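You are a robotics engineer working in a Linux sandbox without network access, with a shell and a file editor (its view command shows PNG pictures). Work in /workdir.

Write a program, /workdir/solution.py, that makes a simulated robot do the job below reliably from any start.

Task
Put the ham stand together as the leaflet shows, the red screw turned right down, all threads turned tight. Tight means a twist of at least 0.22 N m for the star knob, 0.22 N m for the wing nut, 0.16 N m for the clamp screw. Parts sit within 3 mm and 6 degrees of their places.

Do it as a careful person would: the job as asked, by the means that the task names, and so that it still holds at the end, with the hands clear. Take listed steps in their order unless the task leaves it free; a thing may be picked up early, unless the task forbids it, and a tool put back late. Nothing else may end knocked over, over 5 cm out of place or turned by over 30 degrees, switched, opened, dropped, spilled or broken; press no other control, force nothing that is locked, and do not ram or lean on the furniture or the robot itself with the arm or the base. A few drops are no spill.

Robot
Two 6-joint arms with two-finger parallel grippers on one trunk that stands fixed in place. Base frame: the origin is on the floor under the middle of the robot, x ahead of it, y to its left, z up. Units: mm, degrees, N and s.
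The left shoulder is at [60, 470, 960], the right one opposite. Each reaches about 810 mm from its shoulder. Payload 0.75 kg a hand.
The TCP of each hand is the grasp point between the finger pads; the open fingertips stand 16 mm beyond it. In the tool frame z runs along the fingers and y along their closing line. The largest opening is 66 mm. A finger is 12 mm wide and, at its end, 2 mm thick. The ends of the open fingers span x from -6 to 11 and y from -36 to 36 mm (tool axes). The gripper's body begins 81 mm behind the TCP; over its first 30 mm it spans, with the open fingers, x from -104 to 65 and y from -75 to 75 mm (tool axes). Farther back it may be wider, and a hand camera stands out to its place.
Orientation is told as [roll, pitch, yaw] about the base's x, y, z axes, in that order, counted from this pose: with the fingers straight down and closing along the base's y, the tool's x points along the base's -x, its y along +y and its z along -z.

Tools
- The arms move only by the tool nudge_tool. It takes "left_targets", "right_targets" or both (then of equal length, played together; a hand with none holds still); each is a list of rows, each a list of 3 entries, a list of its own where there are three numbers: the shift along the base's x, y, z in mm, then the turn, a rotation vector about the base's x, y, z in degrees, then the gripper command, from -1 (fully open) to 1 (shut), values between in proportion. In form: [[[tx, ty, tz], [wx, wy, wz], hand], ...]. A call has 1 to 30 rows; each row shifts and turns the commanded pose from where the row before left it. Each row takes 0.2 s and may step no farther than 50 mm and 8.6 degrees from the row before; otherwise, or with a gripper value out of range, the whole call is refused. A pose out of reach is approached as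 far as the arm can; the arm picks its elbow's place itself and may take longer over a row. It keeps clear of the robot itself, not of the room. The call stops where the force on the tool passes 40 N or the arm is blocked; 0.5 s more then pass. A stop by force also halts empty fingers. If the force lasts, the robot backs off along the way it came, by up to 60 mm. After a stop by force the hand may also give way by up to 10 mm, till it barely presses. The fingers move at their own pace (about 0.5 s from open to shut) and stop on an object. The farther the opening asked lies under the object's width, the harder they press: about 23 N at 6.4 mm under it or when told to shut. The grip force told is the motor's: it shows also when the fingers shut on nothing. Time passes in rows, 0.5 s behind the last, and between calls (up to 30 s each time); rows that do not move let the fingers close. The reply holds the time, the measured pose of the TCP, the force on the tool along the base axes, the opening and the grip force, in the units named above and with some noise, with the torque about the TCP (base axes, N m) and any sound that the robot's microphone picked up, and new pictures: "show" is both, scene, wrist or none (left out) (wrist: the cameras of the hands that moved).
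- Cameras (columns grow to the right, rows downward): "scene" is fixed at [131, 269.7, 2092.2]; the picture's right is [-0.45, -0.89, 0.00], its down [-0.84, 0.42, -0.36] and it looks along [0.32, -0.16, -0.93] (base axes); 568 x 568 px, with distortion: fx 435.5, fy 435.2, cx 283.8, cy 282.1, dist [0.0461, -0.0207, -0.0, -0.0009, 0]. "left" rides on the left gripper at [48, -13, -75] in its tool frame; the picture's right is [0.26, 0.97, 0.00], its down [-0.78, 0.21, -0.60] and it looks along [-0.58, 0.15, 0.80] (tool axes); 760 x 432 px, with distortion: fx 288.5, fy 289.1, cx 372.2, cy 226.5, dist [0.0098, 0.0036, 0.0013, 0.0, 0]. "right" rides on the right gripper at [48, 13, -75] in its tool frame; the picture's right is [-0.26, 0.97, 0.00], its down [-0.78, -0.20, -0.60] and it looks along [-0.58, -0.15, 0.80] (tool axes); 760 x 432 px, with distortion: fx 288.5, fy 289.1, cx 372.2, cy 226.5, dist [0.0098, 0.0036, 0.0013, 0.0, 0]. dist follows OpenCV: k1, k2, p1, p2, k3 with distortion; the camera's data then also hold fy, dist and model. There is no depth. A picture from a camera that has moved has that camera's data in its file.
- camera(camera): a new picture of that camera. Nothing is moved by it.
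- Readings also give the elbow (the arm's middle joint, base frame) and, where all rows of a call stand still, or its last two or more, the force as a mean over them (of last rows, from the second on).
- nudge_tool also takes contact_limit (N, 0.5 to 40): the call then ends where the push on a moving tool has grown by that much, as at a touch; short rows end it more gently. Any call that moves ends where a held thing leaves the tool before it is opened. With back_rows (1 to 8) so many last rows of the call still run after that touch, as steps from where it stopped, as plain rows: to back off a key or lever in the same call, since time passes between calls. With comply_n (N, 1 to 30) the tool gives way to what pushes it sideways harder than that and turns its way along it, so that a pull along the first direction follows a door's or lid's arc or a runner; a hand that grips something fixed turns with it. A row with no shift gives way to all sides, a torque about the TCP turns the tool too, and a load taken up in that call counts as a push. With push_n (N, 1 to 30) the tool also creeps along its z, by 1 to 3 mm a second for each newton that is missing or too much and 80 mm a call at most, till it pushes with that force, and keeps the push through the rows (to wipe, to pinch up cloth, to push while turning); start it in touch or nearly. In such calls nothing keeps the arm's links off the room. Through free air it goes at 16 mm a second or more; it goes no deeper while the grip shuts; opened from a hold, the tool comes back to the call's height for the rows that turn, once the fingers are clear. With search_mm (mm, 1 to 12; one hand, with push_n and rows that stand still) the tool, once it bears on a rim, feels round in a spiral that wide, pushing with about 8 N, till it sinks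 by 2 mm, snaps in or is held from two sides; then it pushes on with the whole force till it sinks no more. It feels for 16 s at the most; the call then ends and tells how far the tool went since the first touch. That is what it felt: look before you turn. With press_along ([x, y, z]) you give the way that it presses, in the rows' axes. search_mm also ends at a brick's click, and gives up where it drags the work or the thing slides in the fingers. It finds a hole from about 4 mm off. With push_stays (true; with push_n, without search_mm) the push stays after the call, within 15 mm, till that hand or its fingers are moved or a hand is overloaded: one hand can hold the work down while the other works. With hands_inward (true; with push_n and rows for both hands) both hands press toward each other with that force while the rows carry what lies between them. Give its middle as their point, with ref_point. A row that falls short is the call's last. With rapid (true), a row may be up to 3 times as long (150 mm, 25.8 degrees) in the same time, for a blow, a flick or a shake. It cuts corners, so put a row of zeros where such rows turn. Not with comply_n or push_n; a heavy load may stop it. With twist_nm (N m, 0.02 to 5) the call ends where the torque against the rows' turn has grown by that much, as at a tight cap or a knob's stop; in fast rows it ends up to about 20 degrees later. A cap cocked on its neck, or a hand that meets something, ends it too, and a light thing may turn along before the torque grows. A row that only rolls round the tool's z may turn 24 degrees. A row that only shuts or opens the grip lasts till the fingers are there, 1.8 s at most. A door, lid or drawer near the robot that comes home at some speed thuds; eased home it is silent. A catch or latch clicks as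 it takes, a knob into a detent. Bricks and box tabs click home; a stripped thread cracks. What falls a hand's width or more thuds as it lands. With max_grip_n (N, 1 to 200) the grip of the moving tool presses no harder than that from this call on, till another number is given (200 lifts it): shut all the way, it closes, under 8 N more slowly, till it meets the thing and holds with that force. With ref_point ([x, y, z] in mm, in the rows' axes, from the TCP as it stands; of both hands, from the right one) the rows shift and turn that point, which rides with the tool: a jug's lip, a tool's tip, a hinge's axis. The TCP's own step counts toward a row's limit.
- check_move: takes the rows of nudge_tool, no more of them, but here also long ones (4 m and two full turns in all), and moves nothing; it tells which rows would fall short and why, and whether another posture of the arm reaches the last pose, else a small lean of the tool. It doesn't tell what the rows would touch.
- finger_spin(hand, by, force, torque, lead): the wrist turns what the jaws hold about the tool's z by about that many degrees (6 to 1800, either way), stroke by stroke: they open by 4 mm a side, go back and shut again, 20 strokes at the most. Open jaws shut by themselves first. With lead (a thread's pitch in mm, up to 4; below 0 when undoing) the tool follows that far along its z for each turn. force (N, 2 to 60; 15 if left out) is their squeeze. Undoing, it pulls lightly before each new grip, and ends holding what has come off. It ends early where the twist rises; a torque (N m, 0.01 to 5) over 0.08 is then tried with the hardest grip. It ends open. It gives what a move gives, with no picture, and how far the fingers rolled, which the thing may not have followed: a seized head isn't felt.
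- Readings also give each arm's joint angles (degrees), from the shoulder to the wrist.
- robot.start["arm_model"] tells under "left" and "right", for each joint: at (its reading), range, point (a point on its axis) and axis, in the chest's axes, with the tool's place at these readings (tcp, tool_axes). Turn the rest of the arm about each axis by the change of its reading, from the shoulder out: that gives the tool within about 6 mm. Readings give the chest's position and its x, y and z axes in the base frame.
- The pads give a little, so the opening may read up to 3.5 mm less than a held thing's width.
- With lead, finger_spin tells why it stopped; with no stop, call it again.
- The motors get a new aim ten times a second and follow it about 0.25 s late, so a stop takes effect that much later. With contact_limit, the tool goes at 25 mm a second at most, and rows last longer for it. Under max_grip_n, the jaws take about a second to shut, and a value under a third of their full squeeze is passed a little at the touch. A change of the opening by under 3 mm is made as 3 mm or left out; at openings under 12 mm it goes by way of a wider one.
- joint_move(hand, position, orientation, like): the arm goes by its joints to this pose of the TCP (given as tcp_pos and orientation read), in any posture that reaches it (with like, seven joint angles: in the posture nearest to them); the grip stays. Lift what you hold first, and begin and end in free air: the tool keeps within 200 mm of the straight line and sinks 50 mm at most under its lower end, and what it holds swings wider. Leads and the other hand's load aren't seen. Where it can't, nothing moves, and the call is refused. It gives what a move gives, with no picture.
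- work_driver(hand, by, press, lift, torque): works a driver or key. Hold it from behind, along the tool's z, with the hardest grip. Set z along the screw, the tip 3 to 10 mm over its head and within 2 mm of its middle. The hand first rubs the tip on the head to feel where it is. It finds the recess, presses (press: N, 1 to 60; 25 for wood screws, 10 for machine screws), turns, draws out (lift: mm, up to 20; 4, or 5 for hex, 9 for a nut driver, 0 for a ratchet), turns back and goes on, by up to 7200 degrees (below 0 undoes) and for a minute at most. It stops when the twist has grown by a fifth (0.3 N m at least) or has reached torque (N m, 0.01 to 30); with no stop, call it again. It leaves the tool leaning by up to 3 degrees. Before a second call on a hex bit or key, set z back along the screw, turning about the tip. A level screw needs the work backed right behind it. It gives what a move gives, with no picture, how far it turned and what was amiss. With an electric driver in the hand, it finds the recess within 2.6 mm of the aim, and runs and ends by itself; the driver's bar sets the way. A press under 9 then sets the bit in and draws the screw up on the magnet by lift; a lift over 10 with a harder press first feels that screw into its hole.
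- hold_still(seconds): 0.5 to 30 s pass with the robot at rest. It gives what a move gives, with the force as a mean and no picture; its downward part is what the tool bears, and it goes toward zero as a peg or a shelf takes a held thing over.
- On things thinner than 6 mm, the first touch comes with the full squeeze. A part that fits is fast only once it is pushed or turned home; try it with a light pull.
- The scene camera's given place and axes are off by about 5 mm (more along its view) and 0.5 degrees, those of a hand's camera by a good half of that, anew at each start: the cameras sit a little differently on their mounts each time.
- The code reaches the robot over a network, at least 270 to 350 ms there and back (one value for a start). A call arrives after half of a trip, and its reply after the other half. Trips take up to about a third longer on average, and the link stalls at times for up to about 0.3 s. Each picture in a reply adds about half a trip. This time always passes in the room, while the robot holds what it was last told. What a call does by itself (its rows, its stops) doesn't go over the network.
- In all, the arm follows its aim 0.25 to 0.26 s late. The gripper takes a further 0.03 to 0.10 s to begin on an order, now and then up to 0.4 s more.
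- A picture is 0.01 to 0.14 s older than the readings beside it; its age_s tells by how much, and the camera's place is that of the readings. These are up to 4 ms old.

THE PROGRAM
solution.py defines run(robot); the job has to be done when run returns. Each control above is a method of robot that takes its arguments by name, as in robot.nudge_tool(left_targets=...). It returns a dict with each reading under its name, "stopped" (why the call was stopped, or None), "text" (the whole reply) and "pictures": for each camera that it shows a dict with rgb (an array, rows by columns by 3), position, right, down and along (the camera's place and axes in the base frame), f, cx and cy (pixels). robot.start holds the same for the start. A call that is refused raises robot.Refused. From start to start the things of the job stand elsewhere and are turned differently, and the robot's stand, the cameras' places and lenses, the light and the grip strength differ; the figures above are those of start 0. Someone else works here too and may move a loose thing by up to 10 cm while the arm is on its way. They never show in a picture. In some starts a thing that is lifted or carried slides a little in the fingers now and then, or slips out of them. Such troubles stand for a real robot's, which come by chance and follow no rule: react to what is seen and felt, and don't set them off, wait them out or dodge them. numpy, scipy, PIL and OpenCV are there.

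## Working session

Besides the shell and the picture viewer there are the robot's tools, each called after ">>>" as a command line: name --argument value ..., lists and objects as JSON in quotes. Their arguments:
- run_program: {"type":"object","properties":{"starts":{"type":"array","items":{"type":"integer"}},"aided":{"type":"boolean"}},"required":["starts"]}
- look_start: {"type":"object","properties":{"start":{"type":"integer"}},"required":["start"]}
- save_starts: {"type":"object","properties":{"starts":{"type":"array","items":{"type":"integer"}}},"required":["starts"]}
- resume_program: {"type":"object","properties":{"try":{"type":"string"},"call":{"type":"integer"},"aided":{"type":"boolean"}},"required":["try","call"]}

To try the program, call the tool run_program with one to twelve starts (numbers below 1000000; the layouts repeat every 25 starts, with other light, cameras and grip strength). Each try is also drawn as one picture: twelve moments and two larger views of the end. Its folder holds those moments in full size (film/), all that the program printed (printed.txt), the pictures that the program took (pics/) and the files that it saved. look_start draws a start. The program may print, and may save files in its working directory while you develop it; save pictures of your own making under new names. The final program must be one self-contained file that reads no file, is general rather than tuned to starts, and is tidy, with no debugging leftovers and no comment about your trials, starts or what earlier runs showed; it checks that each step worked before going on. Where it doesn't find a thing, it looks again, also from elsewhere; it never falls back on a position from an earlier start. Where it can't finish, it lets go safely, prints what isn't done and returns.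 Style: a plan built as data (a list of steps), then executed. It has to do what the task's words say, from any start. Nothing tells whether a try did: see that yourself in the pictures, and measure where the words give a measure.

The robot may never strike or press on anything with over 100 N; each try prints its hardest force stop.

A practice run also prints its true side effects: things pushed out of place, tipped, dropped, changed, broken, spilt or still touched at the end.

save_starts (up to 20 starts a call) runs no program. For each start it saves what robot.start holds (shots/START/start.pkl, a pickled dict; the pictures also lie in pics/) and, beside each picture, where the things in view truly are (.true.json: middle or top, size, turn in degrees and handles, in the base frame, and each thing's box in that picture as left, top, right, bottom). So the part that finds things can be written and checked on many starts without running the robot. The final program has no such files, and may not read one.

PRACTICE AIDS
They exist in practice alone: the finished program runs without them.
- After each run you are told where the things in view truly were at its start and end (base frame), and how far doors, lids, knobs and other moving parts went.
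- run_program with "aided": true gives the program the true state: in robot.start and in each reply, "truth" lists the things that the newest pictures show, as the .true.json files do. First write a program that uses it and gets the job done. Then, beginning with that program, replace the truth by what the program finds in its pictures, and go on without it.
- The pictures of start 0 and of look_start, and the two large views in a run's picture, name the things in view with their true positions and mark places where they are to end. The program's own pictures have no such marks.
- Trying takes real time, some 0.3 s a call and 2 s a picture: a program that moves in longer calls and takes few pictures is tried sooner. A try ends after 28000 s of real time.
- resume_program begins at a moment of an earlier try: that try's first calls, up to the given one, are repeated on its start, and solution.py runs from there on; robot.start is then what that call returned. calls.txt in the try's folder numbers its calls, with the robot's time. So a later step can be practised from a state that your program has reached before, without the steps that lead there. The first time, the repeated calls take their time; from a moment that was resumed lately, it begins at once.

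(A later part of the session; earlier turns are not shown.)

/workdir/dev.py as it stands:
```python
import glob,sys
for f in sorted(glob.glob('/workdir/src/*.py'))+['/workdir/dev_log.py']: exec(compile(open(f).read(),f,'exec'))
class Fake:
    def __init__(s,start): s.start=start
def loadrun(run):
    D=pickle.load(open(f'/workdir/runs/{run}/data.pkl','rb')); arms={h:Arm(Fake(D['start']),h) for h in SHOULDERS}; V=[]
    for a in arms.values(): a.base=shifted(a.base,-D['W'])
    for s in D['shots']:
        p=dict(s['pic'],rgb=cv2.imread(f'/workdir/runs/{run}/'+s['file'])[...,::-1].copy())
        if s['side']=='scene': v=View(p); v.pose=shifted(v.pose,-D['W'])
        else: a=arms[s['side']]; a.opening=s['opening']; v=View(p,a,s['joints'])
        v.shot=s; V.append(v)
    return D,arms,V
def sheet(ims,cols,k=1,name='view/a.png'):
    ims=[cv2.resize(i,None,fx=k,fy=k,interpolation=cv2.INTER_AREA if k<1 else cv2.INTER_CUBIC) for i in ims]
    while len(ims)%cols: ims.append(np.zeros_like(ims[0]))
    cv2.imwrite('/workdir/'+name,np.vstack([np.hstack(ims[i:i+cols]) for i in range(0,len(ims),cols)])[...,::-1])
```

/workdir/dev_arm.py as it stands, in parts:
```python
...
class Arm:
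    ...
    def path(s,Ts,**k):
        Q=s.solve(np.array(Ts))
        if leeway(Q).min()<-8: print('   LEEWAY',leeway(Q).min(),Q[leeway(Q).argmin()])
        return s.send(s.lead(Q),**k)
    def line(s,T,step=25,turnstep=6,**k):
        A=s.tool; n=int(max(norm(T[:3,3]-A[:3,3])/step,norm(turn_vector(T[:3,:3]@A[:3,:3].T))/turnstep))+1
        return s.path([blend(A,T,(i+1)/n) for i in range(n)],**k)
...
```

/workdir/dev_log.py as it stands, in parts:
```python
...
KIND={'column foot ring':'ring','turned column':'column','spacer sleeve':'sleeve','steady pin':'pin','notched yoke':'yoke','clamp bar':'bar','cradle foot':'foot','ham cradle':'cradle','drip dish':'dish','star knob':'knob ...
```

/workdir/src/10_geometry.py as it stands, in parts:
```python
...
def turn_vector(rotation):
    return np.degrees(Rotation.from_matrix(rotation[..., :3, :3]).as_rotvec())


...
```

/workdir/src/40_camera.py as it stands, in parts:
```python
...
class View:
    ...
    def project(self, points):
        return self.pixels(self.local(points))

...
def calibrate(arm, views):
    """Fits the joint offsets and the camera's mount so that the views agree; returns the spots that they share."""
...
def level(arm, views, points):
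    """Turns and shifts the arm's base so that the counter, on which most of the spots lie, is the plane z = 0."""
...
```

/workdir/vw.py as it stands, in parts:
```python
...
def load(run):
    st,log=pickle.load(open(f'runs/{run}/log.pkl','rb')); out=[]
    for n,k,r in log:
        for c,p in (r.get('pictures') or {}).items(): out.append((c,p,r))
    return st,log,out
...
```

>>> run_program --starts '[39,40,41,42,43,44,45,46,47,48,49]' --aided true

```text
start 39: the program ran to its end; ended at 209 s after 114 calls; force stops 0; side effects: none; picture: runs/012_start39/film.png
truly, at the start (base frame, mm): column foot ring middle [310.0, 338.0, 912.0], turned 9.0 degrees; turned column middle [409.0, 470.0, 948.0], turned -167.0 degrees; spacer sleeve middle [358.0, 622.0, 923.0], turned -34.0 degrees; steady pin middle [493.0, -170.0, 946.0], turned -90.0 degrees; column foot ring middle [319.0, 455.0, 913.0], turned 110.0 degrees; turned column middle [410.0, 362.0, 948.0], turned 127.0 degrees; spacer sleeve middle [581.0, 349.0, 915.0], turned -135.0 degrees; steady pin middle [493.0, -225.0, 946.0], turned -90.0 degrees; notched yoke middle [300.0, 610.0, 918.0], turned 88.0 degrees; clamp bar middle [502.0, 640.0, 914.0], turned -22.0 degrees; cradle foot middle [413.0, -177.0, 929.0], turned -89.0 degrees; ham cradle middle [420.0, -345.0, 936.0], turned 84.0 degrees; drip dish middle [381.0, -455.0, 916.0], turned 12.0 degrees; star knob middle [568.0, 429.0, 913.0], turned 3.0 degrees; wing nut middle [310.0, -333.0, 909.0], turned 64.0 degrees; star knob middle [388.0, 568.0, 921.0], turned -124.0 degrees
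truly, at the end (base frame, mm): column foot ring middle [310.0, 338.0, 912.0], turned 9.0 degrees; turned column middle [409.0, 470.0, 948.0], turned -167.0 degrees; spacer sleeve middle [358.0, 622.0, 923.0], turned -34.0 degrees; steady pin middle [493.0, -170.0, 946.0], turned -90.0 degrees; column foot ring middle [319.0, 455.0, 913.0], turned 110.0 degrees; turned column middle [410.0, 362.0, 948.0], turned 127.0 degrees; spacer sleeve middle [581.0, 349.0, 915.0], turned -135.0 degrees; steady pin middle [493.0, -225.0, 946.0], turned -90.0 degrees; notched yoke middle [300.0, 610.0, 918.0], turned 88.0 degrees; clamp bar middle [502.0, 640.0, 914.0], turned -22.0 degrees; cradle foot middle [413.0, -177.0, 929.0], turned -89.0 degrees; ham cradle middle [420.0, -345.0, 936.0], turned 84.0 degrees; drip dish middle [381.0, -455.0, 916.0], turned 12.0 degrees; star knob middle [568.0, 429.0, 913.0], turned 3.0 degrees; wing nut middle [310.0, -333.0, 909.0], turned 64.0 degrees; star knob middle [388.0, 568.0, 921.0], turned -124.0 degrees
truly, parts that move: coffee mill crank turns from 0 (shut) to 360 (open) degrees: -0 at the start, -0 to -0 on the way, -0 at the end; top linen drawer slides from 0 (shut) to 400 (open) mm: 0 at the start, 0 to 0 on the way, 0 at the end
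left 12
right 12
14 [423. 103. 900.] 20 {'orange half', 'ham stand base'}
cpu 3.057768606

start 40: the program ran to its end; ended at 225 s after 125 calls; force stops 0; side effects: none; picture: runs/012_start40/film.png
truly, at the start (base frame, mm): column foot ring middle [306.0, 207.0, 911.0], turned 171.0 degrees; turned column middle [573.0, 397.0, 940.0], turned -115.0 degrees; spacer sleeve middle [421.0, 673.0, 915.0], turned 157.0 degrees; steady pin middle [493.0, -170.0, 946.0], turned -90.0 degrees; column foot ring middle [400.0, 445.0, 913.0], turned -44.0 degrees; turned column middle [438.0, 364.0, 948.0], turned -169.0 degrees; spacer sleeve middle [561.0, 343.0, 915.0], turned -99.0 degrees; steady pin middle [493.0, -225.0, 946.0], turned -90.0 degrees; notched yoke middle [548.0, 552.0, 914.0], turned 89.0 degrees; clamp bar middle [350.0, 399.0, 914.0], turned -99.0 degrees; cradle foot middle [421.0, -210.0, 929.0], turned -90.0 degrees; ham cradle middle [529.0, -396.0, 936.0], turned 37.0 degrees; drip dish middle [346.0, -409.0, 917.0], turned 2.0 degrees; star knob middle [469.0, 675.0, 913.0], turned 4.0 degrees; wing nut middle [299.0, -238.0, 910.0], turned 72.0 degrees; star knob middle [334.0, 693.0, 916.0], turned 143.0 degrees
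truly, at the end (base frame, mm): column foot ring middle [306.0, 207.0, 911.0], turned 171.0 degrees; turned column middle [573.0, 397.0, 940.0], turned -115.0 degrees; spacer sleeve middle [421.0, 673.0, 915.0], turned 157.0 degrees; steady pin middle [493.0, -170.0, 946.0], turned -90.0 degrees; column foot ring middle [400.0, 445.0, 913.0], turned -44.0 degrees; turned column middle [438.0, 364.0, 948.0], turned -169.0 degrees; spacer sleeve middle [561.0, 343.0, 915.0], turned -99.0 degrees; steady pin middle [493.0, -225.0, 946.0], turned -90.0 degrees; notched yoke middle [548.0, 552.0, 914.0], turned 89.0 degrees; clamp bar middle [350.0, 399.0, 914.0], turned -99.0 degrees; cradle foot middle [421.0, -210.0, 929.0], turned -90.0 degrees; ham cradle middle [529.0, -396.0, 936.0], turned 37.0 degrees; drip dish middle [346.0, -409.0, 917.0], turned 2.0 degrees; star knob middle [469.0, 675.0, 913.0], turned 4.0 degrees; wing nut middle [299.0, -238.0, 910.0], turned 72.0 degrees; star knob middle [334.0, 693.0, 916.0], turned 143.0 degrees
left 12
right 12
15 [423. 103. 900.] 18 set()
cpu 3.441836544

start 41: the program ran to its end; ended at 196 s after 110 calls; force stops 0; side effects: none; picture: runs/012_start41/film.png
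truly, at the start (base frame, mm): column foot ring middle [416.0, 218.0, 913.0], turned 56.0 degrees; turned column middle [691.0, 434.0, 925.0], turned -83.0 degrees; spacer sleeve middle [417.0, 342.0, 923.0], turned 69.0 degrees; steady pin middle [593.0, -320.0, 946.0], turned -90.0 degrees; column foot ring middle [417.0, 514.0, 910.0], turned 167.0 degrees; turned column middle [582.0, 319.0, 948.0], turned 89.0 degrees; spacer sleeve middle [461.0, 327.0, 923.0], turned 176.0 degrees; steady pin middle [593.0, -375.0, 946.0], turned -90.0 degrees; notched yoke middle [526.0, 255.0, 922.0], turned -90.0 degrees; clamp bar middle [499.0, 427.0, 920.0], turned 141.0 degrees; cradle foot middle [451.0, -296.0, 922.0], turned -5.0 degrees; ham cradle middle [552.0, -658.0, 919.0], turned 171.0 degrees; drip dish middle [460.0, -496.0, 917.0], turned 177.0 degrees; star knob middle [579.0, 215.0, 921.0], turned -123.0 degrees; wing nut middle [427.0, -384.0, 916.0], turned -16.0 degrees; star knob middle [581.0, 514.0, 913.0], turned -8.0 degrees
truly, at the end (base frame, mm): column foot ring middle [416.0, 218.0, 913.0], turned 56.0 degrees; turned column middle [691.0, 434.0, 925.0], turned -83.0 degrees; spacer sleeve middle [417.0, 342.0, 923.0], turned 69.0 degrees; steady pin middle [593.0, -320.0, 946.0], turned -90.0 degrees; column foot ring middle [417.0, 514.0, 910.0], turned 167.0 degrees; turned column middle [582.0, 319.0, 948.0], turned 89.0 degrees; spacer sleeve middle [461.0, 327.0, 923.0], turned 176.0 degrees; steady pin middle [593.0, -375.0, 946.0], turned -90.0 degrees; notched yoke middle [526.0, 255.0, 922.0], turned -90.0 degrees; clamp bar middle [499.0, 427.0, 920.0], turned 141.0 degrees; cradle foot middle [451.0, -296.0, 922.0],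 turned -5.0 degrees; ham cradle middle [552.0, -658.0, 919.0], turned 171.0 degrees; drip dish middle [460.0, -496.0, 917.0], turned 177.0 degrees; star knob middle [579.0, 215.0, 921.0], turned -123.0 degrees; wing nut middle [427.0, -384.0, 916.0], turned -16.0 degrees; star knob middle [581.0, 514.0, 913.0], turned -8.0 degrees
left 11
right 12
16 [523. -47. 900.] 18 set()
cpu 2.808093288

start 42: the program ran to its end; ended at 199 s after 114 calls; force stops 0; side effects: none; picture: runs/012_start42/film.png
truly, at the start (base frame, mm): column foot ring middle [335.0, 472.0, 913.0], turned -156.0 degrees; turned column middle [563.0, 234.0, 935.0], turned -111.0 degrees; spacer sleeve middle [331.0, 367.0, 923.0], turned -54.0 degrees; steady pin middle [493.0, -220.0, 946.0], turned -90.0 degrees; column foot ring middle [530.0, 311.0, 913.0], turned -167.0 degrees; turned column middle [562.0, 435.0, 940.0], turned -106.0 degrees; spacer sleeve middle [440.0, 525.0, 923.0], turned 140.0 degrees; steady pin middle [493.0, -275.0, 946.0], turned -90.0 degrees; notched yoke middle [550.0, 534.0, 919.0], turned 72.0 degrees; clamp bar middle [377.0, 618.0, 906.0], turned 175.0 degrees; cradle foot middle [361.0, -217.0, 922.0], turned -154.0 degrees; ham cradle middle [621.0, -398.0, 928.0], turned -86.0 degrees; drip dish middle [413.0, -456.0, 917.0], turned -104.0 degrees; star knob middle [457.0, 400.0, 921.0], turned 75.0 degrees; wing nut middle [422.0, -344.0, 916.0], turned 2.0 degrees; star knob middle [436.0, 281.0, 921.0], turned -10.0 degrees
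truly, at the end (base frame, mm): column foot ring middle [335.0, 472.0, 913.0], turned -156.0 degrees; turned column middle [563.0, 234.0, 935.0], turned -111.0 degrees; spacer sleeve middle [331.0, 367.0, 923.0], turned -54.0 degrees; steady pin middle [493.0, -220.0, 946.0], turned -90.0 degrees; column foot ring middle [530.0, 311.0, 913.0], turned -167.0 degrees; turned column middle [562.0, 435.0, 940.0], turned -106.0 degrees; spacer sleeve middle [440.0, 525.0, 923.0], turned 140.0 degrees; steady pin middle [493.0, -275.0, 946.0], turned -90.0 degrees; notched yoke middle [550.0, 534.0, 919.0], turned 72.0 degrees; clamp bar middle [377.0, 618.0, 906.0], turned 175.0 degrees; cradle foot middle [361.0, -217.0, 922.0], turned -154.0 degrees; ham cradle middle [621.0, -398.0, 928.0], turned -86.0 degrees; drip dish middle [413.0, -456.0, 917.0], turned -104.0 degrees; star knob middle [457.0, 400.0, 921.0], turned 75.0 degrees; wing nut middle [422.0, -344.0, 916.0], turned 2.0 degrees; star knob middle [436.0, 281.0, 921.0], turned -10.0 degrees
left 12
right 12
17 [423.  53. 900.] 22 {'small drawer front', 'bowl', 'orange half', 'ham stand base'}
the left arm finds no free way
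cpu 3.322146534

start 43: the program ran to its end; ended at 220 s after 117 calls; force stops 0; side effects: none; picture: runs/012_start43/film.png
truly, at the start (base frame, mm): column foot ring middle [360.0, 257.0, 912.0], turned -20.0 degrees; turned column middle [376.0, 354.0, 948.0], turned 7.0 degrees; spacer sleeve middle [639.0, 237.0, 915.0], turned -159.0 degrees; steady pin middle [543.0, -270.0, 946.0], turned -90.0 degrees; column foot ring middle [585.0, 206.0, 912.0], turned 102.0 degrees; turned column middle [496.0, 473.0, 948.0], turned 104.0 degrees; spacer sleeve middle [601.0, 415.0, 908.0], turned 88.0 degrees; steady pin middle [543.0, -325.0, 946.0], turned -90.0 degrees; notched yoke middle [495.0, 286.0, 922.0], turned 97.0 degrees; clamp bar middle [524.0, 578.0, 912.0], turned 156.0 degrees; cradle foot middle [471.0, -310.0, 929.0], turned -90.0 degrees; ham cradle middle [541.0, -484.0, 936.0], turned -90.0 degrees; drip dish middle [451.0, -507.0, 917.0], turned 66.0 degrees; star knob middle [405.0, 577.0, 913.0], turned -176.0 degrees; wing nut middle [366.0, -144.0, 916.0], turned -79.0 degrees; star knob middle [438.0, 353.0, 921.0], turned -16.0 degrees
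truly, at the end (base frame, mm): column foot ring middle [360.0, 257.0, 912.0], turned -20.0 degrees; turned column middle [376.0, 354.0, 948.0], turned 7.0 degrees; spacer sleeve middle [639.0, 237.0, 915.0], turned -159.0 degrees; steady pin middle [543.0, -270.0, 946.0], turned -90.0 degrees; column foot ring middle [585.0, 206.0, 912.0], turned 102.0 degrees; turned column middle [496.0, 473.0, 948.0], turned 104.0 degrees; spacer sleeve middle [601.0, 415.0, 908.0], turned 88.0 degrees; steady pin middle [543.0, -325.0, 946.0], turned -90.0 degrees; notched yoke middle [495.0, 286.0, 922.0], turned 97.0 degrees; clamp bar middle [524.0, 578.0, 912.0], turned 156.0 degrees; cradle foot middle [471.0, -310.0, 929.0], turned -90.0 degrees; ham cradle middle [541.0, -484.0, 936.0], turned -90.0 degrees; drip dish middle [451.0, -507.0, 917.0], turned 66.0 degrees; star knob middle [405.0, 577.0, 913.0], turned -176.0 degrees; wing nut middle [366.0, -144.0, 916.0], turned -79.0 degrees; star knob middle [438.0, 353.0, 921.0], turned -16.0 degrees
left 12
right 12
18 [473.   3. 900.] 18 set()
cpu 2.930445797

start 44: the program ran to its end; ended at 234 s after 125 calls; force stops 0; side effects: none; picture: runs/012_start44/film.png
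truly, at the start (base frame, mm): column foot ring middle [321.0, 451.0, 913.0], turned 50.0 degrees; turned column middle [310.0, 711.0, 948.0], turned -16.0 degrees; spacer sleeve middle [332.0, 778.0, 915.0], turned 66.0 degrees; steady pin middle [443.0, -70.0, 946.0], turned -90.0 degrees; column foot ring middle [312.0, 593.0, 913.0], turned 68.0 degrees; turned column middle [524.0, 484.0, 940.0], turned 162.0 degrees; spacer sleeve middle [434.0, 563.0, 923.0], turned -7.0 degrees; steady pin middle [443.0, -125.0, 946.0], turned -90.0 degrees; notched yoke middle [515.0, 379.0, 913.0], turned 89.0 degrees; clamp bar middle [440.0, 727.0, 914.0], turned -21.0 degrees; cradle foot middle [371.0, -110.0, 929.0], turned -90.0 degrees; ham cradle middle [385.0, -304.0, 936.0], turned -107.0 degrees; drip dish middle [296.0, -329.0, 917.0], turned 103.0 degrees; star knob middle [479.0, 595.0, 921.0], turned -173.0 degrees; wing nut middle [251.0, 160.0, 907.0], turned -9.0 degrees; star knob middle [398.0, 524.0, 921.0], turned 91.0 degrees
truly, at the end (base frame, mm): column foot ring middle [321.0, 451.0, 913.0], turned 50.0 degrees; turned column middle [310.0, 711.0, 948.0], turned -16.0 degrees; spacer sleeve middle [332.0, 778.0, 915.0], turned 66.0 degrees; steady pin middle [443.0, -70.0, 946.0], turned -90.0 degrees; column foot ring middle [312.0, 593.0, 913.0], turned 68.0 degrees; turned column middle [524.0, 484.0, 940.0], turned 162.0 degrees; spacer sleeve middle [434.0, 563.0, 923.0], turned -7.0 degrees; steady pin middle [443.0, -125.0, 946.0], turned -90.0 degrees; notched yoke middle [515.0, 379.0, 913.0], turned 89.0 degrees; clamp bar middle [440.0, 727.0, 914.0], turned -21.0 degrees; cradle foot middle [371.0, -110.0, 929.0], turned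 -90.0 degrees; ham cradle middle [385.0, -304.0, 936.0], turned -107.0 degrees; drip dish middle [296.0, -329.0, 917.0], turned 103.0 degrees; star knob middle [479.0, 595.0, 921.0], turned -173.0 degrees; wing nut middle [251.0, 160.0, 907.0], turned -9.0 degrees; star knob middle [398.0, 524.0, 921.0], turned 91.0 degrees
left 12
right 12
19 [373. 203. 900.] 17 set()
cpu 3.39569965

start 45: the program ran to its end; ended at 221 s after 118 calls; force stops 0; side effects: none; picture: runs/012_start45/film.png
truly, at the start (base frame, mm): column foot ring middle [308.0, 125.0, 911.0], turned 170.0 degrees; turned column middle [553.0, 390.0, 940.0], turned -161.0 degrees; spacer sleeve middle [559.0, 450.0, 915.0], turned 97.0 degrees; steady pin middle [493.0, -220.0, 946.0], turned -90.0 degrees; column foot ring middle [318.0, 404.0, 913.0], turned -142.0 degrees; turned column middle [556.0, 564.0, 940.0], turned -80.0 degrees; spacer sleeve middle [341.0, 510.0, 923.0], turned -90.0 degrees; steady pin middle [493.0, -275.0, 946.0], turned -90.0 degrees; notched yoke middle [512.0, 338.0, 922.0], turned 180.0 degrees; clamp bar middle [426.0, 520.0, 921.0], turned -90.0 degrees; cradle foot middle [389.0, -225.0, 927.0], turned 63.0 degrees; ham cradle middle [464.0, -399.0, 936.0], turned -106.0 degrees; drip dish middle [383.0, -425.0, 917.0], turned -90.0 degrees; star knob middle [333.0, 467.0, 921.0], turned -22.0 degrees; wing nut middle [297.0, -210.0, 908.0], turned -49.0 degrees; star knob middle [338.0, 570.0, 921.0], turned 130.0 degrees
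truly, at the end (base frame, mm): column foot ring middle [308.0, 125.0, 911.0], turned 170.0 degrees; turned column middle [553.0, 390.0, 940.0], turned -161.0 degrees; spacer sleeve middle [559.0, 450.0, 915.0], turned 97.0 degrees; steady pin middle [493.0, -220.0, 946.0], turned -90.0 degrees; column foot ring middle [318.0, 404.0, 913.0], turned -142.0 degrees; turned column middle [556.0, 564.0, 940.0], turned -80.0 degrees; spacer sleeve middle [341.0, 510.0, 923.0], turned -90.0 degrees; steady pin middle [493.0, -275.0, 946.0], turned -90.0 degrees; notched yoke middle [512.0, 338.0, 922.0], turned 180.0 degrees; clamp bar middle [426.0, 520.0, 921.0], turned -90.0 degrees; cradle foot middle [389.0, -225.0, 927.0], turned 63.0 degrees; ham cradle middle [464.0, -399.0, 936.0], turned -106.0 degrees; drip dish middle [383.0, -425.0, 917.0], turned -90.0 degrees; star knob middle [333.0, 467.0, 921.0], turned -22.0 degrees; wing nut middle [297.0, -210.0, 908.0], turned -49.0 degrees; star knob middle [338.0, 570.0, 921.0], turned 130.0 degrees
truly, parts that move: coffee mill crank turns from 0 (shut) to 360 (open) degrees: -0 at the start, -0 to -0 on the way, -0 at the end; top linen drawer slides from 0 (shut) to 400 (open) mm: 0 at the start, 0 to 0 on the way, 0 at the end
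left 12
right 12
20 [423.  53. 900.] 20 {'bowl', 'ham stand base'}
cpu 3.147925826

start 46: the program ran to its end; ended at 238 s after 125 calls; force stops 0; side effects: none; picture: runs/012_start46/film.png
truly, at the start (base frame, mm): column foot ring middle [423.0, 263.0, 913.0], turned -3.0 degrees; turned column middle [533.0, 578.0, 940.0], turned 49.0 degrees; spacer sleeve middle [655.0, 439.0, 915.0], turned 123.0 degrees; steady pin middle [593.0, -270.0, 946.0], turned -90.0 degrees; column foot ring middle [415.0, 355.0, 913.0], turned -156.0 degrees; turned column middle [571.0, 523.0, 948.0], turned -150.0 degrees; spacer sleeve middle [665.0, 533.0, 915.0], turned 20.0 degrees; steady pin middle [593.0, -325.0, 946.0], turned -90.0 degrees; notched yoke middle [526.0, 305.0, 922.0], turned -90.0 degrees; clamp bar middle [480.0, 408.0, 914.0], turned 12.0 degrees; cradle foot middle [497.0, -472.0, 922.0], turned 69.0 degrees; ham cradle middle [591.0, -484.0, 936.0], turned 90.0 degrees; drip dish middle [700.0, -462.0, 909.0], turned 82.0 degrees; star knob middle [655.0, 356.0, 913.0], turned 38.0 degrees; wing nut middle [468.0, -293.0, 916.0], turned -70.0 degrees; star knob middle [423.0, 489.0, 921.0], turned 101.0 degrees
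truly, at the end (base frame, mm): column foot ring middle [423.0, 263.0, 913.0], turned -3.0 degrees; turned column middle [533.0, 578.0, 940.0], turned 49.0 degrees; spacer sleeve middle [655.0, 439.0, 915.0], turned 123.0 degrees; steady pin middle [593.0, -270.0, 946.0], turned -90.0 degrees; column foot ring middle [415.0, 355.0, 913.0], turned -156.0 degrees; turned column middle [571.0, 523.0, 948.0], turned -150.0 degrees; spacer sleeve middle [665.0, 533.0, 915.0], turned 20.0 degrees; steady pin middle [593.0, -325.0, 946.0], turned -90.0 degrees; notched yoke middle [526.0, 305.0, 922.0], turned -90.0 degrees; clamp bar middle [480.0, 408.0, 914.0], turned 12.0 degrees; cradle foot middle [497.0, -472.0, 922.0], turned 69.0 degrees; ham cradle middle [591.0, -484.0, 936.0], turned 90.0 degrees; drip dish middle [700.0, -462.0, 909.0], turned 82.0 degrees; star knob middle [655.0, 356.0, 913.0], turned 38.0 degrees; wing nut middle [468.0, -293.0, 916.0], turned -70.0 degrees; star knob middle [423.0, 489.0, 921.0], turned 101.0 degrees
left 12
right 12
21 [523.   3. 900.] 17 set()
cpu 2.956924713

start 47: the program ran to its end; ended at 223 s after 121 calls; force stops 0; side effects: none; picture: runs/012_start47/film.png
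truly, at the start (base frame, mm): column foot ring middle [452.0, 291.0, 913.0], turned 90.0 degrees; turned column middle [676.0, 363.0, 940.0], turned -170.0 degrees; spacer sleeve middle [497.0, 452.0, 923.0], turned 108.0 degrees; steady pin middle [593.0, -220.0, 946.0], turned -90.0 degrees; column foot ring middle [420.0, 389.0, 913.0], turned -36.0 degrees; turned column middle [667.0, 300.0, 940.0], turned 4.0 degrees; spacer sleeve middle [460.0, 538.0, 923.0], turned -150.0 degrees; steady pin middle [593.0, -275.0, 946.0], turned -90.0 degrees; notched yoke middle [526.0, 355.0, 922.0], turned -90.0 degrees; clamp bar middle [616.0, 607.0, 913.0], turned -90.0 degrees; cradle foot middle [483.0, -231.0, 926.0], turned -101.0 degrees; ham cradle middle [681.0, -492.0, 928.0], turned -26.0 degrees; drip dish middle [493.0, -484.0, 917.0], turned -60.0 degrees; star knob middle [648.0, 476.0, 913.0], turned -163.0 degrees; wing nut middle [417.0, -173.0, 916.0], turned 73.0 degrees; star knob middle [517.0, 568.0, 921.0], turned 150.0 degrees
truly, at the end (base frame, mm): column foot ring middle [452.0, 291.0, 913.0], turned 90.0 degrees; turned column middle [676.0, 363.0, 940.0], turned -170.0 degrees; spacer sleeve middle [497.0, 452.0, 923.0], turned 108.0 degrees; steady pin middle [593.0, -220.0, 946.0], turned -90.0 degrees; column foot ring middle [420.0, 389.0, 913.0], turned -36.0 degrees; turned column middle [667.0, 300.0, 940.0], turned 4.0 degrees; spacer sleeve middle [460.0, 538.0, 923.0], turned -150.0 degrees; steady pin middle [593.0, -275.0, 946.0], turned -90.0 degrees; notched yoke middle [526.0, 355.0, 922.0], turned -90.0 degrees; clamp bar middle [616.0, 607.0, 913.0], turned -90.0 degrees; cradle foot middle [483.0, -231.0, 926.0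], turned -101.0 degrees; ham cradle middle [681.0, -492.0, 928.0], turned -26.0 degrees; drip dish middle [493.0, -484.0, 917.0], turned -60.0 degrees; star knob middle [648.0, 476.0, 913.0], turned -163.0 degrees; wing nut middle [417.0, -173.0, 916.0], turned 73.0 degrees; star knob middle [517.0, 568.0, 921.0], turned 150.0 degrees
left 12
right 11
22 [523.  53. 900.] 17 set()
cpu 2.967681439

start 48: the program ran to its end; ended at 241 s after 126 calls; force stops 0; side effects: none; picture: runs/012_start48/film.png
truly, at the start (base frame, mm): column foot ring middle [367.0, 340.0, 913.0], turned 3.0 degrees; turned column middle [394.0, 421.0, 948.0], turned 39.0 degrees; spacer sleeve middle [497.0, 233.0, 923.0], turned -134.0 degrees; steady pin middle [543.0, -270.0, 946.0], turned -90.0 degrees; column foot ring middle [592.0, 175.0, 911.0], turned -176.0 degrees; turned column middle [409.0, 577.0, 940.0], turned 77.0 degrees; spacer sleeve middle [482.0, 361.0, 923.0], turned 22.0 degrees; steady pin middle [543.0, -325.0, 946.0], turned -90.0 degrees; notched yoke middle [618.0, 329.0, 914.0], turned 97.0 degrees; clamp bar middle [510.0, 456.0, 918.0], turned -102.0 degrees; cradle foot middle [466.0, -318.0, 929.0], turned 57.0 degrees; ham cradle middle [445.0, -536.0, 936.0], turned 64.0 degrees; drip dish middle [745.0, -409.0, 909.0], turned -3.0 degrees; star knob middle [593.0, 555.0, 913.0], turned -8.0 degrees; wing nut middle [372.0, -497.0, 916.0], turned -92.0 degrees; star knob middle [390.0, 522.0, 921.0], turned 102.0 degrees
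truly, at the end (base frame, mm): column foot ring middle [367.0, 340.0, 913.0], turned 3.0 degrees; turned column middle [394.0, 421.0, 948.0], turned 39.0 degrees; spacer sleeve middle [497.0, 233.0, 923.0], turned -134.0 degrees; steady pin middle [543.0, -270.0, 946.0], turned -90.0 degrees; column foot ring middle [592.0, 175.0, 911.0], turned -176.0 degrees; turned column middle [409.0, 577.0, 940.0], turned 77.0 degrees; spacer sleeve middle [482.0, 361.0, 923.0], turned 22.0 degrees; steady pin middle [543.0, -325.0, 946.0], turned -90.0 degrees; notched yoke middle [618.0, 329.0, 914.0], turned 97.0 degrees; clamp bar middle [510.0, 456.0, 918.0], turned -102.0 degrees; cradle foot middle [466.0, -318.0, 929.0], turned 57.0 degrees; ham cradle middle [445.0, -536.0, 936.0], turned 64.0 degrees; drip dish middle [745.0, -409.0, 909.0], turned -3.0 degrees; star knob middle [593.0, 555.0, 913.0], turned -8.0 degrees; wing nut middle [372.0, -497.0, 916.0], turned -92.0 degrees; star knob middle [390.0, 522.0, 921.0], turned 102.0 degrees
left 12
right 12
23 [473.   3. 900.] 18 set()
cpu 3.244971101

start 49: the program ran to its end; ended at 207 s after 115 calls; force stops 0; side effects: none; picture: runs/012_start49/film.png
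truly, at the start (base frame, mm): column foot ring middle [402.0, 386.0, 913.0], turned -168.0 degrees; turned column middle [329.0, 596.0, 948.0], turned 109.0 degrees; spacer sleeve middle [379.0, 680.0, 915.0], turned -4.0 degrees; steady pin middle [493.0, -170.0, 946.0], turned -90.0 degrees; column foot ring middle [384.0, 556.0, 913.0], turned -178.0 degrees; turned column middle [497.0, 477.0, 948.0], turned 20.0 degrees; spacer sleeve middle [417.0, 462.0, 923.0], turned 130.0 degrees; steady pin middle [493.0, -225.0, 946.0], turned -90.0 degrees; notched yoke middle [575.0, 405.0, 914.0], turned 82.0 degrees; clamp bar middle [462.0, 582.0, 918.0], turned -97.0 degrees; cradle foot middle [409.0, -200.0, 929.0], turned -76.0 degrees; ham cradle middle [515.0, -396.0, 936.0], turned 9.0 degrees; drip dish middle [482.0, -475.0, 914.0], turned -5.0 degrees; star knob middle [527.0, 667.0, 913.0], turned 156.0 degrees; wing nut middle [396.0, -316.0, 916.0], turned 29.0 degrees; star knob middle [565.0, 570.0, 913.0], turned -138.0 degrees
truly, at the end (base frame, mm): column foot ring middle [402.0, 386.0, 913.0], turned -168.0 degrees; turned column middle [329.0, 596.0, 948.0], turned 109.0 degrees; spacer sleeve middle [379.0, 680.0, 915.0], turned -4.0 degrees; steady pin middle [493.0, -170.0, 946.0], turned -90.0 degrees; column foot ring middle [384.0, 556.0, 913.0], turned -178.0 degrees; turned column middle [497.0, 477.0, 948.0], turned 20.0 degrees; spacer sleeve middle [417.0, 462.0, 923.0], turned 130.0 degrees; steady pin middle [493.0, -225.0, 946.0], turned -90.0 degrees; notched yoke middle [575.0, 405.0, 914.0], turned 82.0 degrees; clamp bar middle [462.0, 582.0, 918.0], turned -97.0 degrees; cradle foot middle [409.0, -200.0, 929.0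], turned -76.0 degrees; ham cradle middle [515.0, -396.0, 936.0], turned 9.0 degrees; drip dish middle [482.0, -475.0, 914.0], turned -5.0 degrees; star knob middle [527.0, 667.0, 913.0], turned 156.0 degrees; wing nut middle [396.0, -316.0, 916.0], turned 29.0 degrees; star knob middle [565.0, 570.0, 913.0], turned -138.0 degrees
left 12
right 12
24 [423. 103. 900.] 22 {'bowl', 'small drawer front', 'orange half', 'ham stand base'}
cpu 3.158170843
```

```bash
cd /workdir
python - <<'E'
import pickle,glob,numpy as np
seen={}
from dev import KIND
for f in glob.glob('/workdir/runs/01*/data.pkl'):
    D=pickle.load(open(f,'rb'))
    for t in D['things']:
        if 'size' not in t: continue
        if t['name'] not in KIND or t['name'] in('clamp screw','wing nut'): seen.setdefault(t['name'],[]).append((np.round(t['centre']-D['W']).tolist(),t['size'],t['yaw'],t['tilt'],t['foot_top_z']))
for n,l in seen.items():
    print(n,l[:3] if n not in('clamp screw','wing nut') else (l[0][1],[(int(a[0][2]),a[3],int(a[4][1]-a[4][0])) for a in l]))
E
cat > calall.py <<'E'
from dev import *
for f in sorted(glob.glob('runs/01[0-2]*/data.pkl')):
    run=f.split('/')[1]
    if os.path.exists(f'runs/{run}/cal.pkl'): continue
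    D,arms,V=loadrun(run); out={}
    for h,a in arms.items():
        S=[v for v in V if v.arm is a and v.shot['kind']!='home']; X=calibrate(a,S); level(a,S,X); out[h]=(a.base,a.offsets,a.mount,X)
    pickle.dump((out,[v.pose for v in V]),open(f'runs/{run}/cal.pkl','wb')); print(run,[np.r_[o[1][1:],(o[2]-arms[h].given_mount)[:3,3],turn_vector(o[0])[:2],o[0][2,3]-60] for h,o in out.items()],flush=True)
E
nohup python calall.py > calall.log 2>&1 &
```

```text
wing nut ([40.0, 16.0, 20.0], [(16, 90, 16), (16, 90, 16), (16, 90, 16), (8, 90, 16), (16, 90, 16), (8, 90, 16), (8, 89, 28), (8, 90, 27), (9, 81, 22), (8, 90, 28), (8, 89, 27), (8, 90, 16), (8, 89, 28), (16, 90, 16), (8, 90, 27), (16, 90, 16), (10, 80, 21), (7, 121, 24), (16, 90, 27), (16, 90, 16), (8, 90, 27), (8, 90, 27), (7, 90, 29), (16, 90, 16), (8, 90, 27), (16, 90, 27), (16, 84, 29), (16, 90, 16), (16, 90, 16), (16, 90, 16), (7, 90, 29), (10, 0, 20), (7, 90, 29), (7, 90, 29), (16, 90, 16), (16, 90, 16), (8, 90, 27), (16, 90, 16), (8, 128, 25), (8, 90, 27), (8, 90, 27), (8, 90, 16), (8, 90, 27), (16, 90, 16), (7, 121, 24), (16, 90, 27), (16, 90, 27), (16, 90, 27)])
clamp screw ([30.0, 26.0, 43.0], [(21, 90, 26), (21, 90, 26), (13, 90, 26), (21, 90, 26), (13, 90, 26), (9, 74, 37), (21, 90, 26), (21, 90, 26), (21, 90, 26), (21, 90, 26), (21, 90, 26), (13, 90, 26), (21, 90, 26), (21, 90, 26), (21, 90, 26), (21, 90, 26), (13, 90, 26), (21, 90, 26)])
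ham stand base [([0.0, -3.0, 107.0], [400.0, 150.0, 198.0], -90.0, 0, [908.0, 1106.0]), ([0.0, -3.0, 107.0], [400.0, 150.0, 198.0], -90.0, 0, [908.0, 1106.0]), ([0.0, -3.0, 107.0], [400.0, 150.0, 198.0], -90.0, 0, [908.0, 1106.0])]
orange half [([242.0, 519.0, 31.0], [78.0, 78.0, 38.0], -50.0, 0, [912.0, 950.0]), ([242.0, 519.0, 31.0], [78.0, 78.0, 38.0], -50.0, 0, [912.0, 950.0]), ([242.0, 519.0, 31.0], [78.0, 78.0, 38.0], -50.0, 0, [912.0, 950.0])]
small drawer front [([-11.0, 743.0, 12.0], [200.0, 120.0, 18.0], -94.0, 0, [903.0, 921.0]), ([-7.0, 727.0, 12.0], [200.0, 120.0, 18.0], -93.0, 0, [903.0, 921.0]), ([-7.0, 727.0, 12.0], [200.0, 120.0, 18.0], -93.0, 0, [903.0, 921.0])]
bowl [([27.0, -693.0, 35.0], [140.0, 140.0, 71.0], -90.0, 0, [900.0, 971.0]), ([27.0, -693.0, 35.0], [140.0, 140.0, 71.0], -90.0, 0, [900.0, 971.0]), ([27.0, -693.0, 35.0], [140.0, 140.0, 71.0], -90.0, 0, [900.0, 971.0])]
white work board [([0.0, -3.0, 17.0], [1100.0, 220.0, 34.0], -90.0, 0, [900.0, 934.0]), ([0.0, -3.0, 17.0], [1100.0, 220.0, 34.0], -90.0, 0, [900.0, 934.0]), ([0.0, -3.0, 17.0], [1100.0, 220.0, 34.0], -90.0, 0, [900.0, 934.0])]
cork sanding block [([207.0, 167.0, 16.0], [100.0, 58.0, 32.0], -10.0, 0, [900.0, 932.0]), ([207.0, 167.0, 16.0], [100.0, 58.0, 32.0], -10.0, 0, [900.0, 932.0]), ([207.0, 167.0, 16.0], [100.0, 58.0, 32.0], -10.0, 0, [900.0, 932.0])]
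ham stand leaflet [([258.0, -159.0, 133.0], [420.0, 193.0, 265.0], -83.0, 0, [900.0, 1165.0]), ([247.0, -110.0, 133.0], [420.0, 193.0, 265.0], -95.0, 0, [900.0, 1165.0])]
```

```bash
cd /workdir; cat >> dev.py <<'E'
def loadcal(run):
    D,arms,V=loadrun(run); out,P=pickle.load(open(f'/workdir/runs/{run}/cal.pkl','rb'))
    for h,a in arms.items(): a.base,a.offsets,a.mount,a.X=out[h]
    for v,p in zip(V,P): v.pose=p
    return D,arms,V
def rect(v,o,u,w,W,H,k=4,gain=1.2,grid=10):
    a,b=np.meshgrid((np.arange(int(W*k))+.5)/k-W/2,H/2-(np.arange(int(H*k))+.5)/k)
    uv=v.project(np.array(o)+a[...,None]*np.array(u)+b[...,None]*np.array(w)).astype('f')
    im=cv2.remap(v.rgb,uv[...,0],uv[...,1],cv2.INTER_CUBIC); im=(255*np.clip(im/255*gain,0,1)**.8).astype(np.uint8); ov=im.copy()
    for t in range(-900,901,grid) if grid else []:
        X_=int((t+W/2)*k); Y_=int((H/2-t)*k); col=(255,0,0) if t==0 else (0,255,255)
        cv2.line(ov,(X_,0),(X_,im.shape[0]),col,1); cv2.line(ov,(0,Y_),(im.shape[1],Y_),col,1)
    return cv2.addWeighted(im,.75,ov,.25,0)
E
sleep 45; cat calall.log; rm view/*.png; python - <<'E'
from dev import *
D,arms,V=loadcal('010_start26')
S=[v for v in V if v.shot['kind']=='survey']
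sheet([rect(S[i],[0,0,31],[0,-1,0],[1,0,0],450,220,1.8,grid=25) for i in (5,6,7,17,18,19)],2)
E
```

```text
010_start26 [array([-0.03, -0.55,  0.24,  0.95,  1.82,  1.02, -1.46,  1.64, -0.03,  0.28, -1.24]), array([-0.41, -0.24,  2.97, -0.26,  1.46, -1.67,  0.28,  1.48,  0.27,  0.55, -0.26])]
010_start38 [array([-0.32, -0.4 , -1.55,  0.92, -0.21, -4.1 , -0.43,  4.06, -0.13,  0.38, -2.92]), array([ 0.4 ,  0.27,  1.5 ,  0.11, -4.42,  5.03, -0.7 , -3.01,  0.12, -0.41,  1.03])]
011_start25 [array([-0.1 , -0.03, -0.4 , -0.04,  1.83,  1.8 , -2.25, -3.38, -0.08,  0.13, -0.94]), array([-0.  ,  0.13,  0.84,  0.76, -2.64, -2.15,  4.32, -3.77,  0.02,  0.01,  0.81])]
```

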